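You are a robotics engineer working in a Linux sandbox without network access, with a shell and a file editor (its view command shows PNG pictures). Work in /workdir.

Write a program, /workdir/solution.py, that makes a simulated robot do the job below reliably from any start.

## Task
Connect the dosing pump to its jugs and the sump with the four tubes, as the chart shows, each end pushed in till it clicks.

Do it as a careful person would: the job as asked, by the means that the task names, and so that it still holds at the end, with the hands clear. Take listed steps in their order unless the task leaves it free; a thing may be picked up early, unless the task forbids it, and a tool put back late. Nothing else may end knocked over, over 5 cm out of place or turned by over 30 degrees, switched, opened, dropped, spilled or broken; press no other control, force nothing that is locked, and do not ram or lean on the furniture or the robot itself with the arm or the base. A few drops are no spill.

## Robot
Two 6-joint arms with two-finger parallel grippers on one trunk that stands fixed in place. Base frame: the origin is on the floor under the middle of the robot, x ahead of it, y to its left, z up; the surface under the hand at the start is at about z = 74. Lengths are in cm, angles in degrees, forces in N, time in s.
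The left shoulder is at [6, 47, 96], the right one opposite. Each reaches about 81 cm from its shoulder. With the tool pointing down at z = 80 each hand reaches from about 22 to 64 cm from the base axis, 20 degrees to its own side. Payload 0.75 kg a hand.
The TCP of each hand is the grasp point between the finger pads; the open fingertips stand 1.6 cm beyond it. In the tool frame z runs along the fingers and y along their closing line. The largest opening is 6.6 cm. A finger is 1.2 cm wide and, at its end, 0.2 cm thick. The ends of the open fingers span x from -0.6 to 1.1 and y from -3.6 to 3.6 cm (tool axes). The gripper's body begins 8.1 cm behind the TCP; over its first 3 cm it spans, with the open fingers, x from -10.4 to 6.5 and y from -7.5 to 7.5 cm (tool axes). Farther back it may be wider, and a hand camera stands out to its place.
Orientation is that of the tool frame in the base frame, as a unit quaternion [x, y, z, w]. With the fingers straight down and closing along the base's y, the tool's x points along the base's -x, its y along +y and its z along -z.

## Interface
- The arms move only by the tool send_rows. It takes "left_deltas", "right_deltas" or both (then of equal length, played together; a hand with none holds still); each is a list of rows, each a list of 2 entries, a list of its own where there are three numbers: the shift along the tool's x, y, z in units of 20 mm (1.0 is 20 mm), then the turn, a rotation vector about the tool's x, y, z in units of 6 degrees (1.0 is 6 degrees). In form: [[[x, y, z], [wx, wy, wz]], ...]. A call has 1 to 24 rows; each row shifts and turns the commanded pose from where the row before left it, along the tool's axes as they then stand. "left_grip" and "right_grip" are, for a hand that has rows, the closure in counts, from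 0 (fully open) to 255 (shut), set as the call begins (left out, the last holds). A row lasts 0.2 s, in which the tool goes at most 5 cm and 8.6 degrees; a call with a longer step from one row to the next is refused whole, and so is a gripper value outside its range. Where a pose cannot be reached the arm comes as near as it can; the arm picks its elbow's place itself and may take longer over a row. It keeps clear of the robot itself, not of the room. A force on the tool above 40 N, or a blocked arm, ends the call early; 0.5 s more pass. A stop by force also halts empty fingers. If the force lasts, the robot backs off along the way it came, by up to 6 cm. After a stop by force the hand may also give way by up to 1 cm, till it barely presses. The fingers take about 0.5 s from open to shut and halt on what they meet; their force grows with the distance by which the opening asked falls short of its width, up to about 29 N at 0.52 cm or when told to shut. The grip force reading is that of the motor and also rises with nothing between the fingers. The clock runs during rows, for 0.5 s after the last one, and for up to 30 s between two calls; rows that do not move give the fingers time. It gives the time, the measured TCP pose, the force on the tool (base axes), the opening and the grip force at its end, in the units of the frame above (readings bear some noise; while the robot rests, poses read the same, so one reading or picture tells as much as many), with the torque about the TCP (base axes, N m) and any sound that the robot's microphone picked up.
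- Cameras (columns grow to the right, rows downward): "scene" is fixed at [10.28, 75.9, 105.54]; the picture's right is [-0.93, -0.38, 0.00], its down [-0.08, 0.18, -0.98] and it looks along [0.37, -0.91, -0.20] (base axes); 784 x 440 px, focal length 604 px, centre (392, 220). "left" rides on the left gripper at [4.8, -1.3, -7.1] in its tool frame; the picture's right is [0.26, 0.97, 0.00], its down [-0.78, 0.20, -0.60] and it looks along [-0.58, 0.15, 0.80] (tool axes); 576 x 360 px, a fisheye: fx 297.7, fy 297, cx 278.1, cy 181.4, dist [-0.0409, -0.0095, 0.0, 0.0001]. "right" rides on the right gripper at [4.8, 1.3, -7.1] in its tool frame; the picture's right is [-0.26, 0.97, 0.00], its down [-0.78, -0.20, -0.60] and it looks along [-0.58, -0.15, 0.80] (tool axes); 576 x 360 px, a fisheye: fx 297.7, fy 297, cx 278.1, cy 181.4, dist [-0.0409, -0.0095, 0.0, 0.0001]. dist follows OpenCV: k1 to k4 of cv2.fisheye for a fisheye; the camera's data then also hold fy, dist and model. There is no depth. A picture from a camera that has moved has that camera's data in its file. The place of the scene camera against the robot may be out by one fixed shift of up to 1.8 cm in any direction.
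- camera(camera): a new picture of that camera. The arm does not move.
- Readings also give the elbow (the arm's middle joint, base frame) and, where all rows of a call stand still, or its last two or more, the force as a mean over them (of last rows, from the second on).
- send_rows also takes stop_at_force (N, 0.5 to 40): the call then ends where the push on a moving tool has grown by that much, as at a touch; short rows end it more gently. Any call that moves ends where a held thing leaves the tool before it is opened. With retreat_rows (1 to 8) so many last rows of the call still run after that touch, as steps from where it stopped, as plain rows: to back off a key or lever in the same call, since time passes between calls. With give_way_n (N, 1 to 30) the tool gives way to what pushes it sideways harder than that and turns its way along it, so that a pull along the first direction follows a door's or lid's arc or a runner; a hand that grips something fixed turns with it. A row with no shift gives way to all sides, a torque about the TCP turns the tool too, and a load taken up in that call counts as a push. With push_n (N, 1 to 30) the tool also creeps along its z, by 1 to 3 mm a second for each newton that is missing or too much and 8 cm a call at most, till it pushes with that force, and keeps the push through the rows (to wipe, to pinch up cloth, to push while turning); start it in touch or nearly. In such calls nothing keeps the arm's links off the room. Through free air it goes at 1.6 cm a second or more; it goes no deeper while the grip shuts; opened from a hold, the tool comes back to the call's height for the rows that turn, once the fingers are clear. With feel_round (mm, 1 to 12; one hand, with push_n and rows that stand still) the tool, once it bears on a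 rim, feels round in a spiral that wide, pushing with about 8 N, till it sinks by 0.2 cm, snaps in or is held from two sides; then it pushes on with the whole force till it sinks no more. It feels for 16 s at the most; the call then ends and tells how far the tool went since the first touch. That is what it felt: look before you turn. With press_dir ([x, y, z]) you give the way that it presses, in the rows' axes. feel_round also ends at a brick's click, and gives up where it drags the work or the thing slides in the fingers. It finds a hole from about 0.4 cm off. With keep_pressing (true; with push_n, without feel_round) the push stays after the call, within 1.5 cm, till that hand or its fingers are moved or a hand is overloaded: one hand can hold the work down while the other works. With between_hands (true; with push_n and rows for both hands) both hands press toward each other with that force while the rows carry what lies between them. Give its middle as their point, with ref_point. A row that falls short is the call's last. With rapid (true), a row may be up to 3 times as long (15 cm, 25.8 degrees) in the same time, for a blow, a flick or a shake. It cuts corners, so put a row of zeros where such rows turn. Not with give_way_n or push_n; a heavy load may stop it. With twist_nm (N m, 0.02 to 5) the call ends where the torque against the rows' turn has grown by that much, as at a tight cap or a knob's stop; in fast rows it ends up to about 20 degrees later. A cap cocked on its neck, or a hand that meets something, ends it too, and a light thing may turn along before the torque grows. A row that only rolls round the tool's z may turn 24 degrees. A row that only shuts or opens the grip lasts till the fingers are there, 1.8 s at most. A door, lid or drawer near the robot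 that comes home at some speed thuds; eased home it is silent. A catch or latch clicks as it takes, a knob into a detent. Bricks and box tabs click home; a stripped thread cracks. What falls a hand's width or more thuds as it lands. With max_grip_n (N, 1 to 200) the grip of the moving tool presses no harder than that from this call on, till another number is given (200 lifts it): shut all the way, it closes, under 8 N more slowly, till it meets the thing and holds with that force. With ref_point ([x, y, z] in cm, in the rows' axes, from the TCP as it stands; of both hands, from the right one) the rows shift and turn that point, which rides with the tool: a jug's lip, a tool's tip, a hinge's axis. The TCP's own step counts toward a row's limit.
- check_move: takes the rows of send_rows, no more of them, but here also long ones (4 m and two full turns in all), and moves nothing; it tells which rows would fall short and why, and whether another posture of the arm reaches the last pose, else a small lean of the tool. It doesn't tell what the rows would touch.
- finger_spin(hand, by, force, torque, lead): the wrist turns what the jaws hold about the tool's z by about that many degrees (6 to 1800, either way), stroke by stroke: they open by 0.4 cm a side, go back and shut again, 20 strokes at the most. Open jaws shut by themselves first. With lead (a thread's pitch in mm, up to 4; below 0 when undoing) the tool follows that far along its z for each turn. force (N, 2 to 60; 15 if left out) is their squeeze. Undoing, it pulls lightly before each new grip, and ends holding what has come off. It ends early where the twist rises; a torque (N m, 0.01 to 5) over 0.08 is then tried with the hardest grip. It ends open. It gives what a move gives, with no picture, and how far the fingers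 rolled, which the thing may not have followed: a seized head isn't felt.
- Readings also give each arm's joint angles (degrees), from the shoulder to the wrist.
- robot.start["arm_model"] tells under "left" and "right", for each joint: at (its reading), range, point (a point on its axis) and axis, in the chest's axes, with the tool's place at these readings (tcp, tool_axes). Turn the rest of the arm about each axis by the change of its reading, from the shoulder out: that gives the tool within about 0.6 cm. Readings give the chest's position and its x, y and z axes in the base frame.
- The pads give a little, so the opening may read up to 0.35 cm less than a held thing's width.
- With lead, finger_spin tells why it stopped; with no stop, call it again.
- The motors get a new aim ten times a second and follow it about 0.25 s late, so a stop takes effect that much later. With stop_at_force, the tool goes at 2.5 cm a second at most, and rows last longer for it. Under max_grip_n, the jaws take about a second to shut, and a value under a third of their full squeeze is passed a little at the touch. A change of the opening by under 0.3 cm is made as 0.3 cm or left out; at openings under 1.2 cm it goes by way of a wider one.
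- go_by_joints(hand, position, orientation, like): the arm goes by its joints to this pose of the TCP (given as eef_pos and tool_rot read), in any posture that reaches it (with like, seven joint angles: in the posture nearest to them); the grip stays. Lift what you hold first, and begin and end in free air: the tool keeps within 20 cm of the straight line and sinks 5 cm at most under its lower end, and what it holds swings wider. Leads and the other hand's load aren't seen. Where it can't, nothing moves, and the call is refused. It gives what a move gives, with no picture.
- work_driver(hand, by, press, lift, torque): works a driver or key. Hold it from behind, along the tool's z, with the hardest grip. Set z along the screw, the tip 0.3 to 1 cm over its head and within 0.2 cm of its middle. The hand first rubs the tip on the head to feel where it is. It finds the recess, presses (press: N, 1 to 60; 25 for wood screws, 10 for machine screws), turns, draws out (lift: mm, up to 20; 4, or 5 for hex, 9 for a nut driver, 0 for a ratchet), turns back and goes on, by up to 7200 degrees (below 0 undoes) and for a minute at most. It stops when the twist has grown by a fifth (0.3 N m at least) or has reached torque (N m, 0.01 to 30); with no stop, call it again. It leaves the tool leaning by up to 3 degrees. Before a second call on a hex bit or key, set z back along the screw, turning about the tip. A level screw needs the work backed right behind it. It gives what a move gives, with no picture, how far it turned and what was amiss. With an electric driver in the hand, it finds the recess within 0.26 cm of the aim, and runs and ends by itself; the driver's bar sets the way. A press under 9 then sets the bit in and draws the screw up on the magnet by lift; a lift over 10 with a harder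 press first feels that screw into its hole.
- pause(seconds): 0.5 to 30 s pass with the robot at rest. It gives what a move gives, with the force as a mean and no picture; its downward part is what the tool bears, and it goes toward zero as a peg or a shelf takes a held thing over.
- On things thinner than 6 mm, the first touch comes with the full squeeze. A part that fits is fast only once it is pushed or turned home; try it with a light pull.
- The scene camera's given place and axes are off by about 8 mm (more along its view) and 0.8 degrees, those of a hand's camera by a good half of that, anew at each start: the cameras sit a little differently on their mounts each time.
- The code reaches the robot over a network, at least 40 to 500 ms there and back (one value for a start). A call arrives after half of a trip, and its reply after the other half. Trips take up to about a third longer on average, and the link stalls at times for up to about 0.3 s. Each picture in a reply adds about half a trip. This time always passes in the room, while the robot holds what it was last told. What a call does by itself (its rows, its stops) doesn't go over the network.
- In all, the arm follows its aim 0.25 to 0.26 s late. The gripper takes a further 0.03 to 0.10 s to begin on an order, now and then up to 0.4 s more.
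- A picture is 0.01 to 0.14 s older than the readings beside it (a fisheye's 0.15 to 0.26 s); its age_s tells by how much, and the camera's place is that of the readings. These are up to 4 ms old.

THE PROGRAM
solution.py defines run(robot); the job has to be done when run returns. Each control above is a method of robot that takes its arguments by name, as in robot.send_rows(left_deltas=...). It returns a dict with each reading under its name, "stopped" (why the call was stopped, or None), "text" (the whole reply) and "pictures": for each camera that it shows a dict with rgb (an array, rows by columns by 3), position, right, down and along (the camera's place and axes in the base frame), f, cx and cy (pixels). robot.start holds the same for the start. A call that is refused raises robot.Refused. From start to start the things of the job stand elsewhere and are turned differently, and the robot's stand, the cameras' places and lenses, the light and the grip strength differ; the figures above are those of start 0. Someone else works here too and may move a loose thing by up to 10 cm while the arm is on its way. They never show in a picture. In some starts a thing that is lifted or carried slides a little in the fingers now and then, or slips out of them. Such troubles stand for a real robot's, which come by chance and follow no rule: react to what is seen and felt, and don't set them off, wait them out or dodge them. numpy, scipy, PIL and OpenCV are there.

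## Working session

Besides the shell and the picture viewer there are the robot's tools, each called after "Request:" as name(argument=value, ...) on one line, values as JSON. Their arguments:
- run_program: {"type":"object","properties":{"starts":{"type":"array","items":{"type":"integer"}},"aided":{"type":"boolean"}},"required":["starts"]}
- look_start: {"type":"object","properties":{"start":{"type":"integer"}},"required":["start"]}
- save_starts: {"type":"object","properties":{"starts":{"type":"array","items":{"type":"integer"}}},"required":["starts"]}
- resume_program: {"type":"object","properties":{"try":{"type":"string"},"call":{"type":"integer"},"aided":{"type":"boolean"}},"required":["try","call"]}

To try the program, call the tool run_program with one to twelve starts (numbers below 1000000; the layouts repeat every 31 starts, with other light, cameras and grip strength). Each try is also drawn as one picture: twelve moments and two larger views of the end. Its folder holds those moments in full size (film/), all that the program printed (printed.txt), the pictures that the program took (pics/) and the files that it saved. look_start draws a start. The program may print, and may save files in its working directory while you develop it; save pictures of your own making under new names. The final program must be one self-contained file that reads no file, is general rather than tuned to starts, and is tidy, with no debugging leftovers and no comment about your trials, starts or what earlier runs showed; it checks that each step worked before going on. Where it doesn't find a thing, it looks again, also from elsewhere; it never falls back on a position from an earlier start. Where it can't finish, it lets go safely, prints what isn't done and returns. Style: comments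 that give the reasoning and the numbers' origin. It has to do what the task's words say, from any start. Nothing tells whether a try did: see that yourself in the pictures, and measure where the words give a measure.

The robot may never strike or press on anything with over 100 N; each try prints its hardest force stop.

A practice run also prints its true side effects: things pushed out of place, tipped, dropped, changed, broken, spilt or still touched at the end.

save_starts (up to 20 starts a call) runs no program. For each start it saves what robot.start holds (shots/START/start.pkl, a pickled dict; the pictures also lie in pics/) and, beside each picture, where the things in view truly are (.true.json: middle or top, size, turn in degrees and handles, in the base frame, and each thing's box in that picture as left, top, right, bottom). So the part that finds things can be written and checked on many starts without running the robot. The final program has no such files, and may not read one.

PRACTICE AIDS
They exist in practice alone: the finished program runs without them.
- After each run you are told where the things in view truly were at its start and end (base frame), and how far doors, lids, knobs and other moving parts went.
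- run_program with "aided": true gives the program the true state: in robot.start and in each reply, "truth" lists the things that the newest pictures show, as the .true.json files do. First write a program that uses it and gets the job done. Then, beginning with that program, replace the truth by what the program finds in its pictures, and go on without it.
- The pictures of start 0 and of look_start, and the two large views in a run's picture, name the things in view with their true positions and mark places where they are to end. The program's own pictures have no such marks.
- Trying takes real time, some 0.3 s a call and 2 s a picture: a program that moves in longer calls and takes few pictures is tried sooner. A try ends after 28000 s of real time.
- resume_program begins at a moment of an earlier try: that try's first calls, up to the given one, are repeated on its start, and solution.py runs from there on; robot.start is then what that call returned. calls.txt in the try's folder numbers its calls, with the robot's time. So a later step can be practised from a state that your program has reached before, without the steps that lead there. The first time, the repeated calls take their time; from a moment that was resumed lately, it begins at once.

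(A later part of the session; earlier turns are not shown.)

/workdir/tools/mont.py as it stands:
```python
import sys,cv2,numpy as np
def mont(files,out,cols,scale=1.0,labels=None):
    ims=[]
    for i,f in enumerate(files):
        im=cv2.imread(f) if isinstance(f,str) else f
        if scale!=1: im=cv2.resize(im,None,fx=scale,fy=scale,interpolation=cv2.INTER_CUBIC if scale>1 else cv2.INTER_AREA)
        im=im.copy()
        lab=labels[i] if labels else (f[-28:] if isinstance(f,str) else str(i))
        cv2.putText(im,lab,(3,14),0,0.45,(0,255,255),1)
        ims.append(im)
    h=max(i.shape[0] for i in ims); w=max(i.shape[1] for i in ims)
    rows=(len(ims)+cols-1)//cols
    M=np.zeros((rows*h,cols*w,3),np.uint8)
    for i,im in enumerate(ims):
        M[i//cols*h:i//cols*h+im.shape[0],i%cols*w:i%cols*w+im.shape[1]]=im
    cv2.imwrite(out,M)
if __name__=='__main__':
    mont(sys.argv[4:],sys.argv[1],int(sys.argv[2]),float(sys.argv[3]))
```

```bash
cd /workdir; ls; ls src tools runs; wc -l src/* tools/*; cat src/p1_arm.py
```

```text
pics
runs
shots
solution.py
src
start0
tools
v
runs:
003_start1
004_start0
005_start0
005_start1
006_start0
006_start1
006_start3
006_start4
007_start0
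008_start0
009_start0
010_start0
011_start0
012_start0
013_start0
014_start0
015_start0
016_start0
017_start0
018_start32
018_start36
018_start37
018_start44
018_start46
018_start54
018_start57
018_start58

src:
__pycache__
p1_arm.py
p2_see.py

tools:
__pycache__
arm.py
cam.py
crop.py
dev.py
dev2.py
kin.py
mont.py
off.py
rec.py
sh2.py
show.py
t1.py
t2.py
t3.py
t4.py
t5.py
t6.py
t7.py
vis0.py
      0 src/__pycache__
    303 src/p1_arm.py
    346 src/p2_see.py
      0 tools/__pycache__
     67 tools/arm.py
     25 tools/cam.py
      5 tools/crop.py
     57 tools/dev.py
     11 tools/dev2.py
     66 tools/kin.py
     18 tools/mont.py
     27 tools/off.py
     13 tools/rec.py
     12 tools/sh2.py
      5 tools/show.py
     18 tools/t1.py
     26 tools/t2.py
     15 tools/t3.py
     65 tools/t4.py
     21 tools/t5.py
      8 tools/t6.py
     14 tools/t7.py
     95 tools/vis0.py
   1217 total
import cv2
import numpy as np
from scipy.spatial.transform import Rotation

# ---------------------------------------------------------------------------------------
# Geometry and kinematics (cm and radians)
# ---------------------------------------------------------------------------------------

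UP = np.array([0.0, 0.0, 1.0])
ORIGIN = np.zeros(3)
TABLE = 74.0
SIDE = {"left": 1, "right": -1}
SHOULDER = {"left": np.array([6.0, 47.0, 96.0]), "right": np.array([6.0, -47.0, 96.0])}

# Link sizes and joint ranges as robot.start["arm_model"] gives them. The third of the
# seven joint readings is a locked joint and is left out.
UPPER_ARM = np.array([5.955, 0.0, 30.0])
FOREARM = 30.0
HAND = 19.975
JOINT_MIN = np.radians([-175, -104, 2, -175, -105, -175])
JOINT_MAX = np.radians([175, 70, 178, 175, 126, 175])
FINGERS_DOWN = np.diag([-1.0, 1.0, -1.0])


def unit(v):
    return v / np.linalg.norm(v, axis=-1, keepdims=True)


def ramp(x, low, high):
    """0 below low, 1 above high, linear between."""
    return np.clip((x - low) / (high - low), 0, 1)


def wrap(angle):
    return (angle + np.pi) % (2 * np.pi) - np.pi


def rot_x(a):
    c, s = np.cos(a), np.sin(a)
    return np.array([[1, 0, 0], [0, c, -s], [0, s, c]])


def rot_y(a):
    c, s = np.cos(a), np.sin(a)
    return np.array([[c, 0, s], [0, 1, 0], [-s, 0, c]])


def rot_z(a):
    c, s = np.cos(a), np.sin(a)
    return np.array([[c, -s, 0], [s, c, 0], [0, 0, 1]])


def turn(vector):
    """The rotation matrix of a rotation vector."""
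    return cv2.Rodrigues(np.asarray(vector, float))[0]


def turn_vector(matrix):
    return Rotation.from_matrix(matrix).as_rotvec()


def heading(degrees):
    """The level direction that many degrees to the left of straight ahead."""
    return rot_z(np.radians(degrees))[:, 0]


def bearing(v):
    return np.degrees(np.arctan2(v[1], v[0]))


def forward(hand, q):
    """TCP position and tool axes at the joint angles q."""
    upper = rot_z(q[0]) @ rot_y(q[1])
    fore = upper @ rot_y(q[2])
    tool = fore @ rot_z(q[3]) @ rot_y(q[4]) @ rot_z(q[5])
    return SHOULDER[hand] + upper @ UPPER_ARM + fore[:, 2] * FOREARM + tool[:, 2] * HAND, tool


def inverse(hand, position, axes):
    """Joint angles for a pose, or None. The elbow is up and the wrist always bent the same
    way, so that no move has to pass through the straight, singular wrist."""
    wrist = position - HAND * axes[:, 2] - SHOULDER[hand]
    upper = np.linalg.norm(UPPER_ARM)
    crank = np.arctan2(UPPER_ARM[0], UPPER_ARM[2])
    cosine = (wrist @ wrist - upper ** 2 - FOREARM ** 2) / (2 * upper * FOREARM)
    if abs(cosine) > 1:
        return None
    bend = np.arccos(cosine)
    waist = np.arctan2(wrist[1], wrist[0])
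    shoulder = (np.arctan2(np.hypot(wrist[0], wrist[1]), wrist[2]) - crank
                - np.arctan2(FOREARM * np.sin(bend), upper + FOREARM * cosine))
    elbow = bend + crank
    m = (rot_z(waist) @ rot_y(shoulder + elbow)).T @ axes
    return np.array([waist, shoulder, elbow, np.arctan2(m[1, 2], m[0, 2]),
                     np.arccos(np.clip(m[2, 2], -1, 1)), np.arctan2(m[2, 1], -m[2, 0])])


def jacobian(hand, q, point=ORIGIN):
    """How a point of the tool shifts (cm) and the tool turns for each radian of each joint."""
    upper = rot_z(q[0]) @ rot_y(q[1])
    fore = upper @ rot_y(q[2])
    position, tool = forward(hand, q)
    elbow = SHOULDER[hand] + upper @ UPPER_ARM
    wrist = position - HAND * tool[:, 2]
    axes = np.array([UP, upper[:, 1], upper[:, 1], fore[:, 2], (fore @ rot_z(q[3]))[:, 1], tool[:, 2]])
    pivots = np.array([SHOULDER[hand], SHOULDER[hand], elbow, wrist, wrist, wrist])
    return np.vstack([np.cross(axes, position + tool @ point - pivots).T, axes.T])


def joint_margin(q):
    """Degrees left to the nearest joint stop, the stretched elbow or the straight wrist."""
    if q is None:
        return -180.0
    room = [*(q - JOINT_MIN), *(JOINT_MAX - q), q[2] - np.radians(22), q[4] - np.radians(8)]
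    return np.degrees(min(room))


# ---------------------------------------------------------------------------------------
# One arm
# ---------------------------------------------------------------------------------------

# Friction lets each joint rest anywhere in a band round its aim. These are the bands' widths,
# where they lie under the arm's own weight, and the joints' stiffness (N m per radian), as
# the joint and force readings show them.
BAND = np.radians([0.55, 1.15, 0.9, 0.35, 0.25, 0.8])
BAND_MIDDLE = np.radians([0.0, -0.5, -0.3, 0.0, -0.3, 0.0])
STIFFNESS = np.array([90.0, 215.0, 180.0, 50.0, 100.0, 10.0])


class Trouble(Exception):
    """A step did not work; the message says which."""


class Arm:
    """Moves one arm in true coordinates, allowing for its calibration and its friction."""

    def __init__(self, robot, hand):
        self.robot, self.hand, self.side = robot, hand, SIDE[hand]
        # Joint offsets (6), the camera's shift (3) and turn (3) on its mount, the stand's shift (3).
        self.errors = np.zeros(15)
        self.band_middle = BAND_MIDDLE.copy()
        self.heard = ""
        self.read(robot.start)
        self.take_measured_as_command()

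    def read(self, reply):
        """Joint readings come in steps of 0.1 degrees, the TCP in steps of 0.1 mm: fuse them."""
        hand = self.hand
        self.read_position = np.array(reply[hand + "_eef_pos"])
        self.read_axes = Rotation.from_quat(reply[hand + "_tool_rot"]).as_matrix()
        q = np.radians(reply[hand + "_joint angles"])[[0, 1, 3, 4, 5, 6]]
        q *= [-self.side, 1, 1, -self.side, 1, -self.side]
        position, axes = forward(hand, q)
        miss = np.r_[self.read_position - position, turn_vector(self.read_axes @ axes.T)]
        weight = np.repeat([1 / 0.005, 1 / 0.0007], 3)
        system = np.vstack([jacobian(hand, q) * weight[:, None], np.eye(6) / 0.0005])
        self.q = q + np.linalg.lstsq(system, np.r_[miss * weight, np.zeros(6)], rcond=None)[0]
        self.opening = reply[hand + "_grip_width"]
        self.force = np.array(reply[hand + "_wrist_force"])

    def take_measured_as_command(self):
        self.command = self.q.copy()
        self.command_position, self.command_axes = self.read_position, self.read_axes

    def pose(self, point=ORIGIN, q=None):
        """Where a point of the tool truly is, and the tool's true axes."""
        position, axes = forward(self.hand, (self.q if q is None else q) + self.errors[:6])
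        return position + self.errors[12:] + axes @ point, axes

    def joints_for(self, position, axes, point=ORIGIN):
        """The joint readings at which that point of the tool truly has this pose, or None."""
        q = inverse(self.hand, position - axes @ point - self.errors[12:], axes)
        return None if q is None else q - self.errors[:6]

    def send(self, poses, grip=None, free=True, **options):
        """Plays commanded poses as rows. In free air, the joints that moved show one edge of
        their friction band, which keeps the estimate of the band up to date."""
        before = self.q
        self.heard = ""
        if grip is not None:
            options[self.hand + "_grip"] = int(np.clip(255 * (1 - grip / 6.6), 0, 255))
        for first in range(0, len(poses), 24):
            rows = []
            for position, axes in poses[first:first + 24]:
                # The robot takes shifts in steps of 0.1 mm, so the rest is carried over.
                shift = np.round(self.command_axes.T @ (position - self.command_position), 2)
                spin = np.degrees(turn_vector(self.command_axes.T @ axes))
                rows.append([(shift / 2).tolist(), (spin / 6).tolist()])
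                self.command_position = self.command_position + self.command_axes @ shift
                self.command_axes = axes
            reply = self.robot.send_rows(**{self.hand + "_deltas": rows}, **options)
            self.read(reply)
            self.heard += " ".join(line for line in reply["text"].splitlines() if "heard" in line)
            if reply["stopped"] or "out of reach" in reply["text"]:
                self.take_measured_as_command()
                raise Trouble(f"the {self.hand} arm stopped: {reply['stopped'] or 'out of reach'}")
        self.command = inverse(self.hand, self.command_position, self.command_axes)
        if free:
            lead, moved = self.command - self.q, self.q - before
            trust = np.select([abs(moved) > 0.02, abs(moved) > 0.002], [1.0, 0.6])
            middle = self.band_middle + trust * (lead - np.sign(moved) * BAND / 2 - self.band_middle)
            self.band_middle = np.clip(middle, lead - BAND / 2 - 0.001, lead + BAND / 2 + 0.001)

    def follow(self, commands, step=3.6, rest=1, **options):
        """Goes through a list of joint aims in rows of at most step cm and 7.5 degrees."""
        poses, last = [], self.command
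        for command in commands:
            count = 1
            while True:
                part = [forward(self.hand, last + (command - last) * t) for t in np.linspace(0, 1, count + 1)]
                if all(np.linalg.norm(b[0] - a[0]) <= step and np.trace(a[1].T @ b[1]) > 1 + 2 * np.cos(0.13)
                       for a, b in zip(part, part[1:])) and abs(command - last).max() < 0.2 * count:
                    break
                count += 1
            poses += part[1:]
            last = command
        self.send(poses + poses[-1:] * rest, **options)

    def aim_for(self, q, sense):
        """The aim at which the joints, going in this sense, come to rest at q."""
        return q + self.band_middle + np.clip(sense / 0.003, -1, 1) * BAND / 2

    def route(self, start, goal, point, lift=0.0):
        """Joint angles from start to goal that keep a point of the tool on a straight line (or
        on an arch, lift high), while the wrist turns the way its joints allow."""
        (a, _), (b, _) = self.pose(point, start), self.pose(point, goal)
        count = int(max(np.linalg.norm(b - a) / 3.0, abs(goal - start).max() / 0.12)) + 1
        path = []
        for t in np.linspace(0, 1, count + 1)[1:]:
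            q = start + (goal - start) * t
            target = a + (b - a) * t + UP * lift * np.sin(np.pi * t)
            for _ in range(4):
                # Damped steps of the three large joints stay smooth near the end of the reach.
                j = jacobian(self.hand, q, point)[:3, :3]
                q[:3] += np.linalg.solve(j.T @ j + 9 * np.eye(3), j.T @ (target - self.pose(point, q)[0]))
            q[2] = max(q[2], min(start[2], goal[2], np.radians(22)))
            path.append(q)
        return path

    def travel(self, path, **options):
        previous = path[-2] if len(path) > 1 else self.q
        aims = [q + self.band_middle for q in path[:-1]] + [self.aim_for(path[-1], path[-1] - previous)]
        self.follow(aims, **options)

    def move(self, position, axes, point=ORIGIN, lift=0.0, **options):
        goal = self.joints_for(position, axes, point)
        if joint_margin(goal) < 0:
            raise Trouble(f"the {self.hand} arm cannot reach {np.round(position)}")
        self.travel(self.route(self.q, goal, point, lift), **options)

    def nudge(self, target, point, step=0.6, **options):
        """A fine move of a point of the tool. Any change of the commanded orientation stirs the
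        wrist by some tenths of a degree, so only the position is commanded, and chosen such
        that the joints, with their friction bands, end with the point on the target."""
        wrist_jacobian = jacobian(self.hand, self.q, np.array([0, 0, -HAND]))[:3, :3]
        wanted, expected, best = self.q.copy(), self.q, None
        for damping in (1, 1, 1, 0.5, 0.5, 0.5, 0.5, 0.5):
            wanted[:3] += damping * np.linalg.solve(wrist_jacobian, target - self.pose(point, expected)[0])
            sense = (wanted - self.q) / 0.0006
            aim = wanted + self.band_middle + np.where(abs(sense) > 1, np.sign(sense), 0.6 * sense) * BAND / 2
            position, axes = forward(self.hand, aim)
            position = position + (self.command_axes - axes)[:, 2] * HAND
            aim = inverse(self.hand, position, self.command_axes) - self.band_middle
            expected = np.clip(self.q, aim - BAND / 2, aim + BAND / 2)
            miss = np.linalg.norm((target - self.pose(point, expected)[0]) * [1, 1, 0.5])
            if best is None or miss < best[0]:
                best = miss, position
        way = best[1] - self.command_position
        count = int(np.linalg.norm(way) / step) + 1
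        poses = [(self.command_position + way * (i + 1) / count, self.command_axes) for i in range(count)]
        self.send(poses + poses[-1:], **options)

    def press(self, position, axes, point, force):
        """Holds a pose and pushes down with force (N). The arm is far softer one way than
        another, so each joint is wound up by its own share of the load; a plain move
        downward would push sideways nearly as hard as down."""
        q = self.joints_for(position, axes, point)
        sense = self.joints_for(position - UP, axes, point) - q
        torque = jacobian(self.hand, q, point)[:3].T @ (-UP * force) / 100
        self.follow([self.aim_for(q, sense) + torque / STIFFNESS], step=0.4, rest=3, free=False)

    def relax(self, **options):
        """Takes the load off by aiming at where the joints are."""
        self.follow([self.q + self.band_middle], step=0.8, free=False, **options)

    def set_grip(self, opening):
        self.send([(self.command_position, self.command_axes)] * 4, grip=opening, free=False)

    def load(self, point):
        """The force (N) that the joints exert at a point of the tool beyond their friction."""
        lead = self.command - self.q - self.band_middle
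        torque = (lead - np.clip(lead, -BAND / 2, BAND / 2)) * STIFFNESS
        return np.linalg.lstsq(jacobian(self.hand, self.q, point)[:3].T / 100, torque, rcond=None)[0]


def grasp_axes(along, across, lean):
    """Tool axes for holding a plug whose pin points `along`: the fingers point `across` it,
    leaning by `lean` degrees toward the pin, which lies on the camera's side."""
    c, s = np.cos(np.radians(lean)), np.sin(np.radians(lean))
    x, z = along * c - across * s, along * s + across * c
    return np.column_stack([x, np.cross(z, x), z])

wc: src/__pycache__: Is a directory
wc: tools/__pycache__: Is a directory
```

```bash
cd /workdir; cat src/p2_see.py; cat tools/off.py tools/rec.py tools/t7.py; cat solution.py
```

```text
from p1_arm import *  # PART

# ---------------------------------------------------------------------------------------
# Pictures
# ---------------------------------------------------------------------------------------

COLOURS = ("red", "blue")
# The table top's colour ratios in white light; they give each camera's white balance.
TABLE_TINT = np.array([1.0, 0.885, 0.735])


def sample(image, pixels):
    """Bilinear look-up of any array of pixels; zero outside the picture."""
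    flat = pixels.reshape(-1, 2).astype(np.float32)
    padded = np.vstack([flat, np.zeros((-len(flat) % 512, 2), np.float32)]).reshape(-1, 512, 2)
    values = cv2.remap(image, padded, None, cv2.INTER_LINEAR)
    return values.reshape((-1,) + image.shape[2:])[:len(flat)].reshape(pixels.shape[:-1] + image.shape[2:])


class Camera:
    """A hand's fisheye camera: its lens, its nominal mount and its white balance."""

    def __init__(self, arm):
        picture = arm.robot.start["pictures"][arm.hand]
        self.arm = arm
        self.focal = np.array([picture["f"], picture["fy"]])
        self.middle = np.array([picture["cx"], picture["cy"]])
        self.distortion = np.array(picture["dist"])
        u, _, v = np.linalg.svd(np.array([picture["right"], picture["down"], picture["along"]], float).T)
        self.mount_axes = arm.read_axes.T @ u @ v
        self.mount_position = arm.read_axes.T @ (np.array(picture["position"]) - arm.read_position)
        self.gains = None

    def mount(self):
        """The calibrated place and axes of the camera in the tool frame."""
        errors = self.arm.errors
        return self.mount_position + errors[6:9], turn(errors[9:12]) @ self.mount_axes

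    def stretch(self, angle):
        return 1 + np.polyval([*self.distortion[::-1], 0], angle ** 2)

    def project(self, local):
        radius = np.hypot(local[..., 0], local[..., 1]) + 1e-12
        angle = np.arctan2(radius, local[..., 2])
        return local[..., :2] * (angle * self.stretch(angle) / radius)[..., None] * self.focal + self.middle

    def unproject(self, pixels):
        flat = (pixels - self.middle) / self.focal
        radius = np.linalg.norm(flat, axis=-1) + 1e-12
        angle = radius
        for _ in range(8):
            angle = radius / self.stretch(angle)
        return np.concatenate([flat * (np.sin(angle) / radius)[..., None], np.cos(angle)[..., None]], -1)

    def look(self):
        return View(self, self.arm.robot.camera(camera=self.arm.hand)["pictures"][self.arm.hand]["rgb"])


class View:
    """One picture, the pose it was taken from, and maps of what its pixels look like."""

    def __init__(self, camera, rgb):
        self.camera, self.q = camera, camera.arm.q.copy()
        self.place()
        if camera.gains is None:
            # The strip between the robot and the things is mostly bare table.
            strip = np.array([[x, y, TABLE] for x in np.arange(26, 42, 0.5) for y in np.arange(-35, 35, 0.5)])
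            seen = sample(rgb.astype(np.float32), self.project(strip))
            seen = seen[(seen[:, 0] > 90) & (seen.max(1) < 252)]
            camera.gains = TABLE_TINT / np.median(seen / seen[:, :1], 0) if len(seen) else np.ones(3)
        self.image = cv2.GaussianBlur(rgb.astype(np.float32), (0, 0), 0.6) * camera.gains.astype(np.float32)
        red, green, blue = np.moveaxis(self.image, -1, 0)
        self.tint = {"red": red - green, "blue": blue - red}
        self.coloured = {"red": ramp((red - green) / (red + 20), 0.2, 0.45),
                         "blue": ramp((blue - red) / (blue + 20), 0.08, 0.33)}
        self.white = ramp(blue / (red + 1), 0.78, 0.9) * ramp(green, 55, 90) * (1 - self.coloured["blue"])
        self.pale = self.image.min(2)

    def place(self):
        position, axes = self.camera.mount()
        self.centre, self.tool = self.camera.arm.pose(position, self.q)
        self.axes = self.tool @ axes

    def project(self, points):
        return self.camera.project((points - self.centre) @ self.axes)

    def rays(self, pixels):
        return self.camera.unproject(pixels) @ self.axes.T

    def on_plane(self, pixels, height):
        rays = self.rays(pixels)
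        return self.centre + rays * ((height - self.centre[2]) / rays[..., 2])[..., None]

    def slopes(self, points):
        """Pixels per cm along x, y and z at these points."""
        pixels = self.project(points)
        return np.stack([(self.project(points + e * 0.01) - pixels) * 100 for e in np.eye(3)], -1)

    def normals(self, points, tangents, outward):
        """Picture directions square to the tangents of an edge, on its outward side."""
        slopes = self.slopes(points)
        normals = unit(np.einsum("nij,nj->ni", slopes, tangents)[:, ::-1] * [1, -1])
        return normals * np.sign(np.einsum("ni,nij,nj->n", normals, slopes, outward))[:, None], slopes


def find_edges(image, pixels, normals, reach):
    """How far along each normal the image falls most steeply, and how steeply. In a colour
    image any change counts."""
    steps = np.arange(-np.ceil(reach) - 1, np.ceil(reach) + 1.01, 0.5)
    profile = sample(image, pixels[:, None] + steps[:, None] * normals[:, None])
    fall, steps = profile[:, :-2] - profile[:, 2:], steps[1:-1]
    if image.ndim == 3:
        fall = np.linalg.norm(fall, axis=-1) / np.sqrt(3)
    index = np.argmax(fall * np.exp(-0.5 * (steps / (1.2 * reach)) ** 2), 1).clip(1, len(steps) - 2)
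    before, peak, after = (fall[np.arange(len(index)), index + k] for k in (-1, 0, 1))
    between = np.clip(0.5 * (before - after) / np.minimum(before - 2 * peak + after, -1e-6), -1, 1)
    inside = ((pixels > 3) & (pixels < np.array(image.shape[1::-1]) - 4)).all(1)
    return steps[index] + 0.5 * between, peak * inside


def robust_step(slopes, misses, weights, prior_slopes, prior_misses, scale):
    """A least-squares step in which misses far beyond scale count for little."""
    step = np.zeros(slopes.shape[1])
    for _ in range(5):
        w = weights / (1 + ((misses - slopes @ step) / scale) ** 2)
        step = np.linalg.solve(slopes.T @ (slopes * w[:, None]) + prior_slopes.T @ prior_slopes,
                               slopes.T @ (w * misses) + prior_slopes.T @ prior_misses)
    return step


# ---------------------------------------------------------------------------------------
# Ports: flat rings round a hole, white on a jug's coloured lid, else coloured on black
# ---------------------------------------------------------------------------------------

RING_OUTER, RING_INNER = 1.1, 0.58
JUG_TOP, PUMP_TOP, SUMP_TOP = 84.5, 81.9, 84.55


def fit_ring(views, colour, on_jug, centre, spread, reaches=(3, 2, 1.5, 1.5)):
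    """Fits both edges of a ring in one or more views; spread is how far the centre may move
    along x, y and z. Returns the centre and the share of edge points that agree."""
    angles = np.linspace(0, 2 * np.pi, 48, endpoint=False)
    radial = np.tile(np.column_stack([np.cos(angles), np.sin(angles), 0 * angles]), (2, 1))
    radii, outward = np.repeat([RING_OUTER, RING_INNER], 48), np.repeat([1, -1], 48)
    prior = np.diag(1 / np.r_[spread, 0.3])
    # The unknowns: the centre's shift and how many pixels blur widens the ring by.
    state = np.zeros(4)
    for reach in reaches:
        rows, misses, weights = [], [], []
        points = centre + state[:3] + radial * radii[:, None]
        for view in views:
            normals, slopes = view.normals(points, np.cross(UP, radial), radial * outward[:, None])
            offset, steepness = find_edges(view.tint[colour] * (-1 if on_jug else 1), view.project(points),
                                           normals, reach)
            rows.append(np.column_stack([np.einsum("ni,nij->nj", normals, slopes), np.ones(96)]))
            misses.append(offset - state[3])
            weights.append(ramp(steepness / max(np.percentile(steepness, 80), 4), 0.2, 0.6))
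        rows, misses, weights = map(np.concatenate, (rows, misses, weights))
        step = robust_step(rows, misses, weights / 0.6 ** 2, prior, -prior @ state, 0.3 * reach)
        state += step
    return centre + state[:3], np.mean((weights > 0.5) & (abs(misses - rows @ step) < 0.6))


def find_rings(view, low=(33, -56), high=(72, 50)):
    """All rings between two corners, as (colour, on a jug, centre). The picture is flattened
    onto a plane between the heights of the ports and matched against a ring."""
    scale, height = 8, (PUMP_TOP + JUG_TOP) / 2
    x, y = np.meshgrid(*(np.arange(a, b, 1 / scale) for a, b in zip(low, high)), indexing="ij")
    plane = np.stack([x, y, np.full_like(x, height)], -1)
    pixels = view.project(plane).astype(np.float32)
    # Seen flatter than 20 degrees or from over 45 cm, a ring is only a few pixels thick.
    distance = np.linalg.norm(plane - view.centre, axis=-1)
    usable = (view.centre[2] - height > 0.34 * distance) & (distance < 45)
    radius = np.hypot(*np.mgrid[-12:13, -12:13]) / scale
    disc, ring = radius <= 1.5, (radius >= RING_INNER) & (radius <= RING_OUTER)
    around, core = disc & (radius > 1.27), (radius > 0.7) & (radius < 1.0)

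    def mean(image, mask):
        return cv2.filter2D(image, -1, (mask / mask.sum()).astype(np.float32))

    light = cv2.remap(view.image.max(2), pixels, None, cv2.INTER_LINEAR)
    pale = cv2.remap(view.pale, pixels, None, cv2.INTER_LINEAR)
    looks_right = {True: mean(pale, core) > 1.3 * np.maximum(mean(pale, around), mean(pale, radius < 0.45)),
                   False: mean(light, around) < 1.1 * mean(light, core)}
    found = []
    for colour in COLOURS:
        tint = cv2.remap(np.maximum(view.tint[colour], 0), pixels, None, cv2.INTER_LINEAR)
        deviation = np.sqrt(np.maximum(mean(tint ** 2, disc) - mean(tint, disc) ** 2, 0) + 9)
        for on_jug in (True, False):
            pattern = ~ring & (radius > 0.4) if on_jug else ring
            pattern = cv2.GaussianBlur(pattern.astype(np.float32), (0, 0), 1.1)
            pattern = (pattern - pattern[disc].mean()) * disc / pattern[disc].std() / disc.sum()
            score = cv2.filter2D(tint, -1, pattern) / deviation * usable * looks_right[on_jug]
            for i, j in zip(*np.nonzero((score > 0.55) & (score >= cv2.dilate(score, np.ones((13, 13)))))):
                centre, share = fit_ring([view], colour, on_jug, plane[i, j], (3, 3, 3))
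                if share > 0.6:
                    found.append((colour, on_jug, centre))
    return found


# ---------------------------------------------------------------------------------------
# Plugs: a metal pin, a white body with a coloured band, a white tail and the tube
# ---------------------------------------------------------------------------------------

# Places along the plug's axis from the middle of its band, and radii, measured in close-ups.
PIN_TIP, BODY_FRONT, BAND_HALF, TAIL_END = 2.7, 1.75, 0.28, -1.5
BODY_RADIUS, TAIL_RADIUS, PIN_RADIUS = 0.75, 0.35, 0.225


class Plug:
    """A plug's colour, the middle of its band and the way its pin points."""

    def __init__(self, colour, centre, axis, score=1.0):
        self.colour, self.centre, self.axis, self.score = colour, centre, axis, score

    def at(self, along):
        return self.centre + self.axis * along

    def moved(self, position, axes):
        return Plug(self.colour, position + axes @ self.centre, axes @ self.axis, self.score)


def rest_height(dip):
    """The band's height over the table when the plug dips by this angle, on its body or pin."""
    return max(BODY_RADIUS * np.cos(dip) + (BODY_FRONT - 0.15) * np.sin(dip),
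               PIN_RADIUS + (PIN_TIP - PIN_RADIUS) * np.sin(dip))


def find_plugs(view, colour, dips=(0,), floor=TABLE, near=None, least=0.4):
    """Plugs resting on a floor, best first. Each coloured pixel beside a white one is tried as
    the band, with every heading and dip (degrees), against the look of a plug."""
    coloured = view.coloured[colour]
    rows, columns = np.nonzero((coloured > 0.35) & (cv2.dilate(view.white, np.ones((15, 15))) > 0.6))
    pixels = np.column_stack([columns, rows]).astype(float)
    pixels = pixels[view.rays(pixels)[:, 2] < -0.4]
    spots = view.on_plane(pixels, floor + 1.4)
    keep = (spots[:, 0] > 15) & (spots[:, 0] < 75) & (abs(spots[:, 1]) < 60)
    if near is not None:
        keep &= np.linalg.norm((spots - near[0])[:, :2], axis=1) < near[1]
    if not keep.any():
        return []
    pixels = pixels[keep][np.unique(np.round(spots[keep, :2] / 0.17), axis=0, return_index=True)[1]]

    def patch(places, angles, radius):
        return [(s, radius * np.sin(np.radians(a)), radius * np.cos(np.radians(a)) - BODY_RADIUS)
                for s in places for a in angles]

    parts = [patch([0], [-45, -20, 0, 20, 45], 0.75), patch([0.7, 1.05, 1.4], [-40, 0, 40], 0.75),
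             patch([-0.5], [-25, 0, 25], 0.68) + patch([-1.05], [0], 0.35), patch([-1.9, -2.3], [0], 0.2),
             patch([0, 0.6, 1.2], [-90, 90], 1.15)]
    ends, template = np.cumsum([len(part) for part in parts])[:-1], np.concatenate(parts)
    looks = np.dstack([coloured, view.white]).astype(np.float32)
    best = [(0.0, None, None)] * len(pixels)
    for dip in np.radians(dips):
        height = floor + rest_height(dip)
        spots = view.on_plane(pixels, height + 0.6)
        toward, slopes = unit(view.centre - spots), view.slopes(spots)
        for angle in range(0, 360, 10):
            axis = heading(angle) * np.cos(dip) - UP * np.sin(dip)
            facing = unit(toward - np.outer(toward @ axis, axis))
            frame = slopes @ np.stack([np.broadcast_to(axis, facing.shape), np.cross(axis, facing), facing], -1)
            seen = sample(looks, pixels[:, None] + template @ frame.transpose(0, 2, 1))
            band, body, tail, tube, beside = (part.mean(1) for part in np.split(seen, ends, 1))
            score = (band[:, 0] * body[:, 1] ** 1.5 * (0.25 + 0.75 * tail[:, 1]) * (1 - tail[:, 0])
                     * (0.4 + 0.6 * tube[:, 0]) * (1 - 0.8 * beside.sum(1).clip(0, 1)))
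            for i in np.nonzero(score > least)[0]:
                if score[i] > best[i][0]:
                    ray = spots[i] - BODY_RADIUS * facing[i] - view.centre
                    best[i] = score[i], view.centre + ray * (height - view.centre[2]) / ray[2], axis
    plugs = []
    for score, centre, axis in sorted((b for b in best if b[0]), key=lambda b: -b[0]):
        if all(np.linalg.norm(view.project(centre) - view.project(p.centre))
               > 1.2 * view.camera.focal[0] / np.linalg.norm(centre - view.centre) for p in plugs):
            plugs.append(Plug(colour, centre, axis, score))
    return plugs


def plug_edges(view, plug):
    """The plug's edges as a view sees them: for each kind the map that falls across them,
    their points, tangents and outward directions."""
    axis, toward = plug.axis, view.centre - plug.centre
    level = toward - (toward @ axis) * axis
    facing = unit(level)
    side = np.cross(axis, facing)

    def arcs(along, radius, span, count, sense):
        angles = np.radians(np.linspace(-span, span, count))[:, None]
        return (plug.at(along) + radius * (facing * np.cos(angles) + side * np.sin(angles)),
                side * np.cos(angles) - facing * np.sin(angles), np.tile(axis * sense, (count, 1)))

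    def flanks(first, last, radius, count):
        cosine = radius / np.linalg.norm(level)
        sense = np.repeat([1, -1], count)[:, None]
        along = np.tile(np.linspace(first, last, count), 2)[:, None]
        return (plug.at(along) + radius * (facing * cosine + side * sense * np.sqrt(1 - cosine ** 2)),
                np.tile(axis, (2 * count, 1)), side * sense)

    ball = plug.at(PIN_TIP - PIN_RADIUS)
    sight = unit(view.centre - ball)
    ahead = unit(axis - (axis @ sight) * sight)
    angles = np.radians([-40, -20, 0, 20, 40])[:, None]
    rim = ahead * np.cos(angles) + np.cross(sight, ahead) * np.sin(angles)
    tint = view.tint[plug.colour]
    return [(tint, *arcs(BAND_HALF, BODY_RADIUS, 60, 11, 1)),
            (tint, *arcs(-BAND_HALF, BODY_RADIUS, 60, 11, -1)),
            (tint, *flanks(-0.15, 0.15, BODY_RADIUS, 3)),
            (view.pale, *flanks(0.45, 1.45, BODY_RADIUS, 9)),
            (tint, *arcs(TAIL_END, TAIL_RADIUS, 22, 4, 1)),
            (view.image, *flanks(-1.35, -1.0, TAIL_RADIUS, 4)),
            (view.image, *flanks(2.05, 2.4, PIN_RADIUS, 4)),
            (view.image, ball + PIN_RADIUS * rim, np.cross(sight, rim), rim)]


def fit_plug(views, plug, up, spread, reaches=(4, 3, 2, 1.5, 1.5)):
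    """Fits a plug's edges in one or more views. spread says how far it may shift (cm) along
    its axis, sideways and along `up`, and swing (degrees) sideways and along `up`. The score
    of the result is the share of edge points that agree."""
    sideways = unit(np.cross(up, plug.axis))
    frame = np.column_stack([plug.axis, sideways, np.cross(plug.axis, sideways)])
    prior = np.diag(1 / np.r_[spread[:3], np.radians(spread[3:]), 0.3, 0.3])
    # The unknowns: shift, swing, and how many pixels blur widens the band and the body by.
    state = np.zeros(7)

    def fitted():
        return Plug(plug.colour, plug.centre + frame @ state[:3], unit(frame @ np.r_[1, state[3:5]]))

    for reach in reaches:
        rows, misses, weights, now = [], [], [], fitted()
        for view in views:
            for kind, (image, points, tangents, outward) in enumerate(plug_edges(view, now)):
                normals, slopes = view.normals(points, tangents, outward)
                offset, steepness = find_edges(image, view.project(points), normals, reach)
                shift = np.einsum("ni,nij->nj", normals, slopes)
                swing = np.cross(points - now.centre, shift) @ np.column_stack([frame[:, 2], -frame[:, 1]])
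                blur = np.tile([image is view.tint[plug.colour], image is view.pale], (len(points), 1))
                rows.append(np.column_stack([shift @ frame, swing, blur]))
                misses.append(offset - blur @ state[5:])
                weights.append(ramp(steepness, 2, 8))
        rows, misses, weights = map(np.concatenate, (rows, misses, weights))
        step = robust_step(rows, misses, weights / 0.7 ** 2, prior, -prior @ state, 0.35 * reach)
        state += step
    result = fitted()
    result.score = np.mean((weights > 0.5) & (abs(misses - rows @ step) < 0.9))
    return result


import sys,pickle,glob;sys.path.insert(0,'/workdir/src');sys.path.insert(0,'/workdir/tools')
import numpy as np
np.set_printoptions(precision=2,suppress=True,linewidth=200)
class Stub:
    def __init__(s,start): s.start=start
def load(run,M):
    L=pickle.load(open(glob.glob(f'/workdir/runs/{run}*')[0]+'/log.pkl','rb'))
    rb=Stub(L[0][2]);A={h:M.Arm(rb,h) for h in M.SIDE};C={h:M.Camera(A[h]) for h in A};V=[];T={}
    for i,(n,k,r) in enumerate(L):
        if n=='camera':
            h=k['camera']
            if h=='scene': continue
            v=M.View(C[h],r['pictures'][h]['rgb']);v.rgb=r['pictures'][h]['rgb'];v.call=i;v.truth=r.get('truth');V.append(v)
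        elif 'left_eef_pos' in r:
            for h in A: A[h].read(r)
        for t in r.get('truth') or []: T.setdefault((t['name'],tuple(t['centre'])),t)
    return A,C,V,list(T.values())
def ports(T):
    P={}
    for t in T:
        n=t['name'];c=np.array(t['centre'])
        if 'yaw' not in t: continue
        a=np.radians(t['yaw']+90);f=lambda x,y,z:np.array([c[0]+x*np.cos(a)-y*np.sin(a),c[1]+x*np.sin(a)+y*np.cos(a),z])
        if 'jug' in n: P[n[:3]]=f(-3,0,84.5)
        if 'pump' in n: P.update(Ai=f(-3.6,6.9,81.9),Ao=f(-3.6,2.7,81.9),Bi=f(-3.6,-2.7,81.9),Bo=f(-3.6,-6.9,81.9))
        if 'sump' in n: P.update(SA=f(-4.5,5.2,84.55),SB=f(-4.5,-1.2,84.55))
    return P
import pickle,sys,traceback
class Rec:
    def __init__(s,robot):
        s.robot=robot;s.start=robot.start;s.Refused=robot.Refused;s.log=[('start',{},dict(robot.start))]
    def __getattr__(s,name):
        def f(**k):
            r=getattr(s.robot,name)(**k);s.log.append((name,k,dict(r)));return r
        return f
    def save(s): pickle.dump(s.log,open('log.pkl','wb'))
def recorded(fn,robot):
    r=Rec(robot)
    try: fn(r)
    finally: r.save()
from off import *
import p2_see as M,cv2,time
from mont import mont
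A,C,V,T=load(sys.argv[1],M);ims=[]
for v in V:
    im=v.rgb[...,::-1].copy();t=time.time();R=M.find_rings(v);t1=time.time()
    for col,j,c in R: cv2.circle(im,tuple(map(int,v.project(c))),14,(0,255,255) if j else (0,255,0),2)
    o=[]
    for col in M.COLOURS:
        for p in M.find_plugs(v,col):
            f=M.fit_plug([v],p,M.UP,(1,1,.01,15,1),(2,1.5,1.5));o.append('%.2f/%.2f'%(p.score,f.score))
            cv2.line(im,tuple(map(int,v.project(f.at(-1.5)))),tuple(map(int,v.project(f.at(4)))),(255,0,255),2)
    print(len(R),o,'%.2f %.2f'%(t1-t,time.time()-t1));ims.append(im)
mont(ims,'v/a.png',4,.7)
import sys,pickle;sys.path.insert(0,'/workdir/tools');sys.path.insert(0,'/workdir/src')
from p1_arm import *
from rec import recorded
def view(h,T,dist,az,tilt,spin):
    s=SIDE[h]
    R=rot_z(np.radians(az*s))@rot_y(-np.radians(tilt))@FINGERS_DOWN@rot_z(np.radians(spin*s))
    ray=unit(np.array([-.42,.11*s,.9]));cam=np.array([4.8,-1.3*s,-7.1])
    return np.array(T)*[1,s,1]-R@(ray*dist+cam),R
V=[((36,12,74),36,0,0,0),((35,-8,74),33,-90,20,-90),((50,2,82),30,-50,20,-50),((51,22,84),27,0,0,0),((51,20,84),23,-100,35,180),((50,-6,82),27,-90,48,180),
((36,-6,74),29,-100,38,180),((36,14,74),28,-120,38,180),((50,-2,82),28,-40,30,0),((50,12,84),25,-90,30,0)]
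def main(robot):
    A={h:Arm(robot,h) for h in SIDE}
    park=lambda a:a.move(np.array([22,42*a.side,106.]),FINGERS_DOWN,grip=6.6)
    park(A['right'])
    for h,a in A.items():
        for v in V: a.move(*view(h,*v));robot.camera(camera=h)
        park(a)
def run(robot): recorded(main,robot)
```

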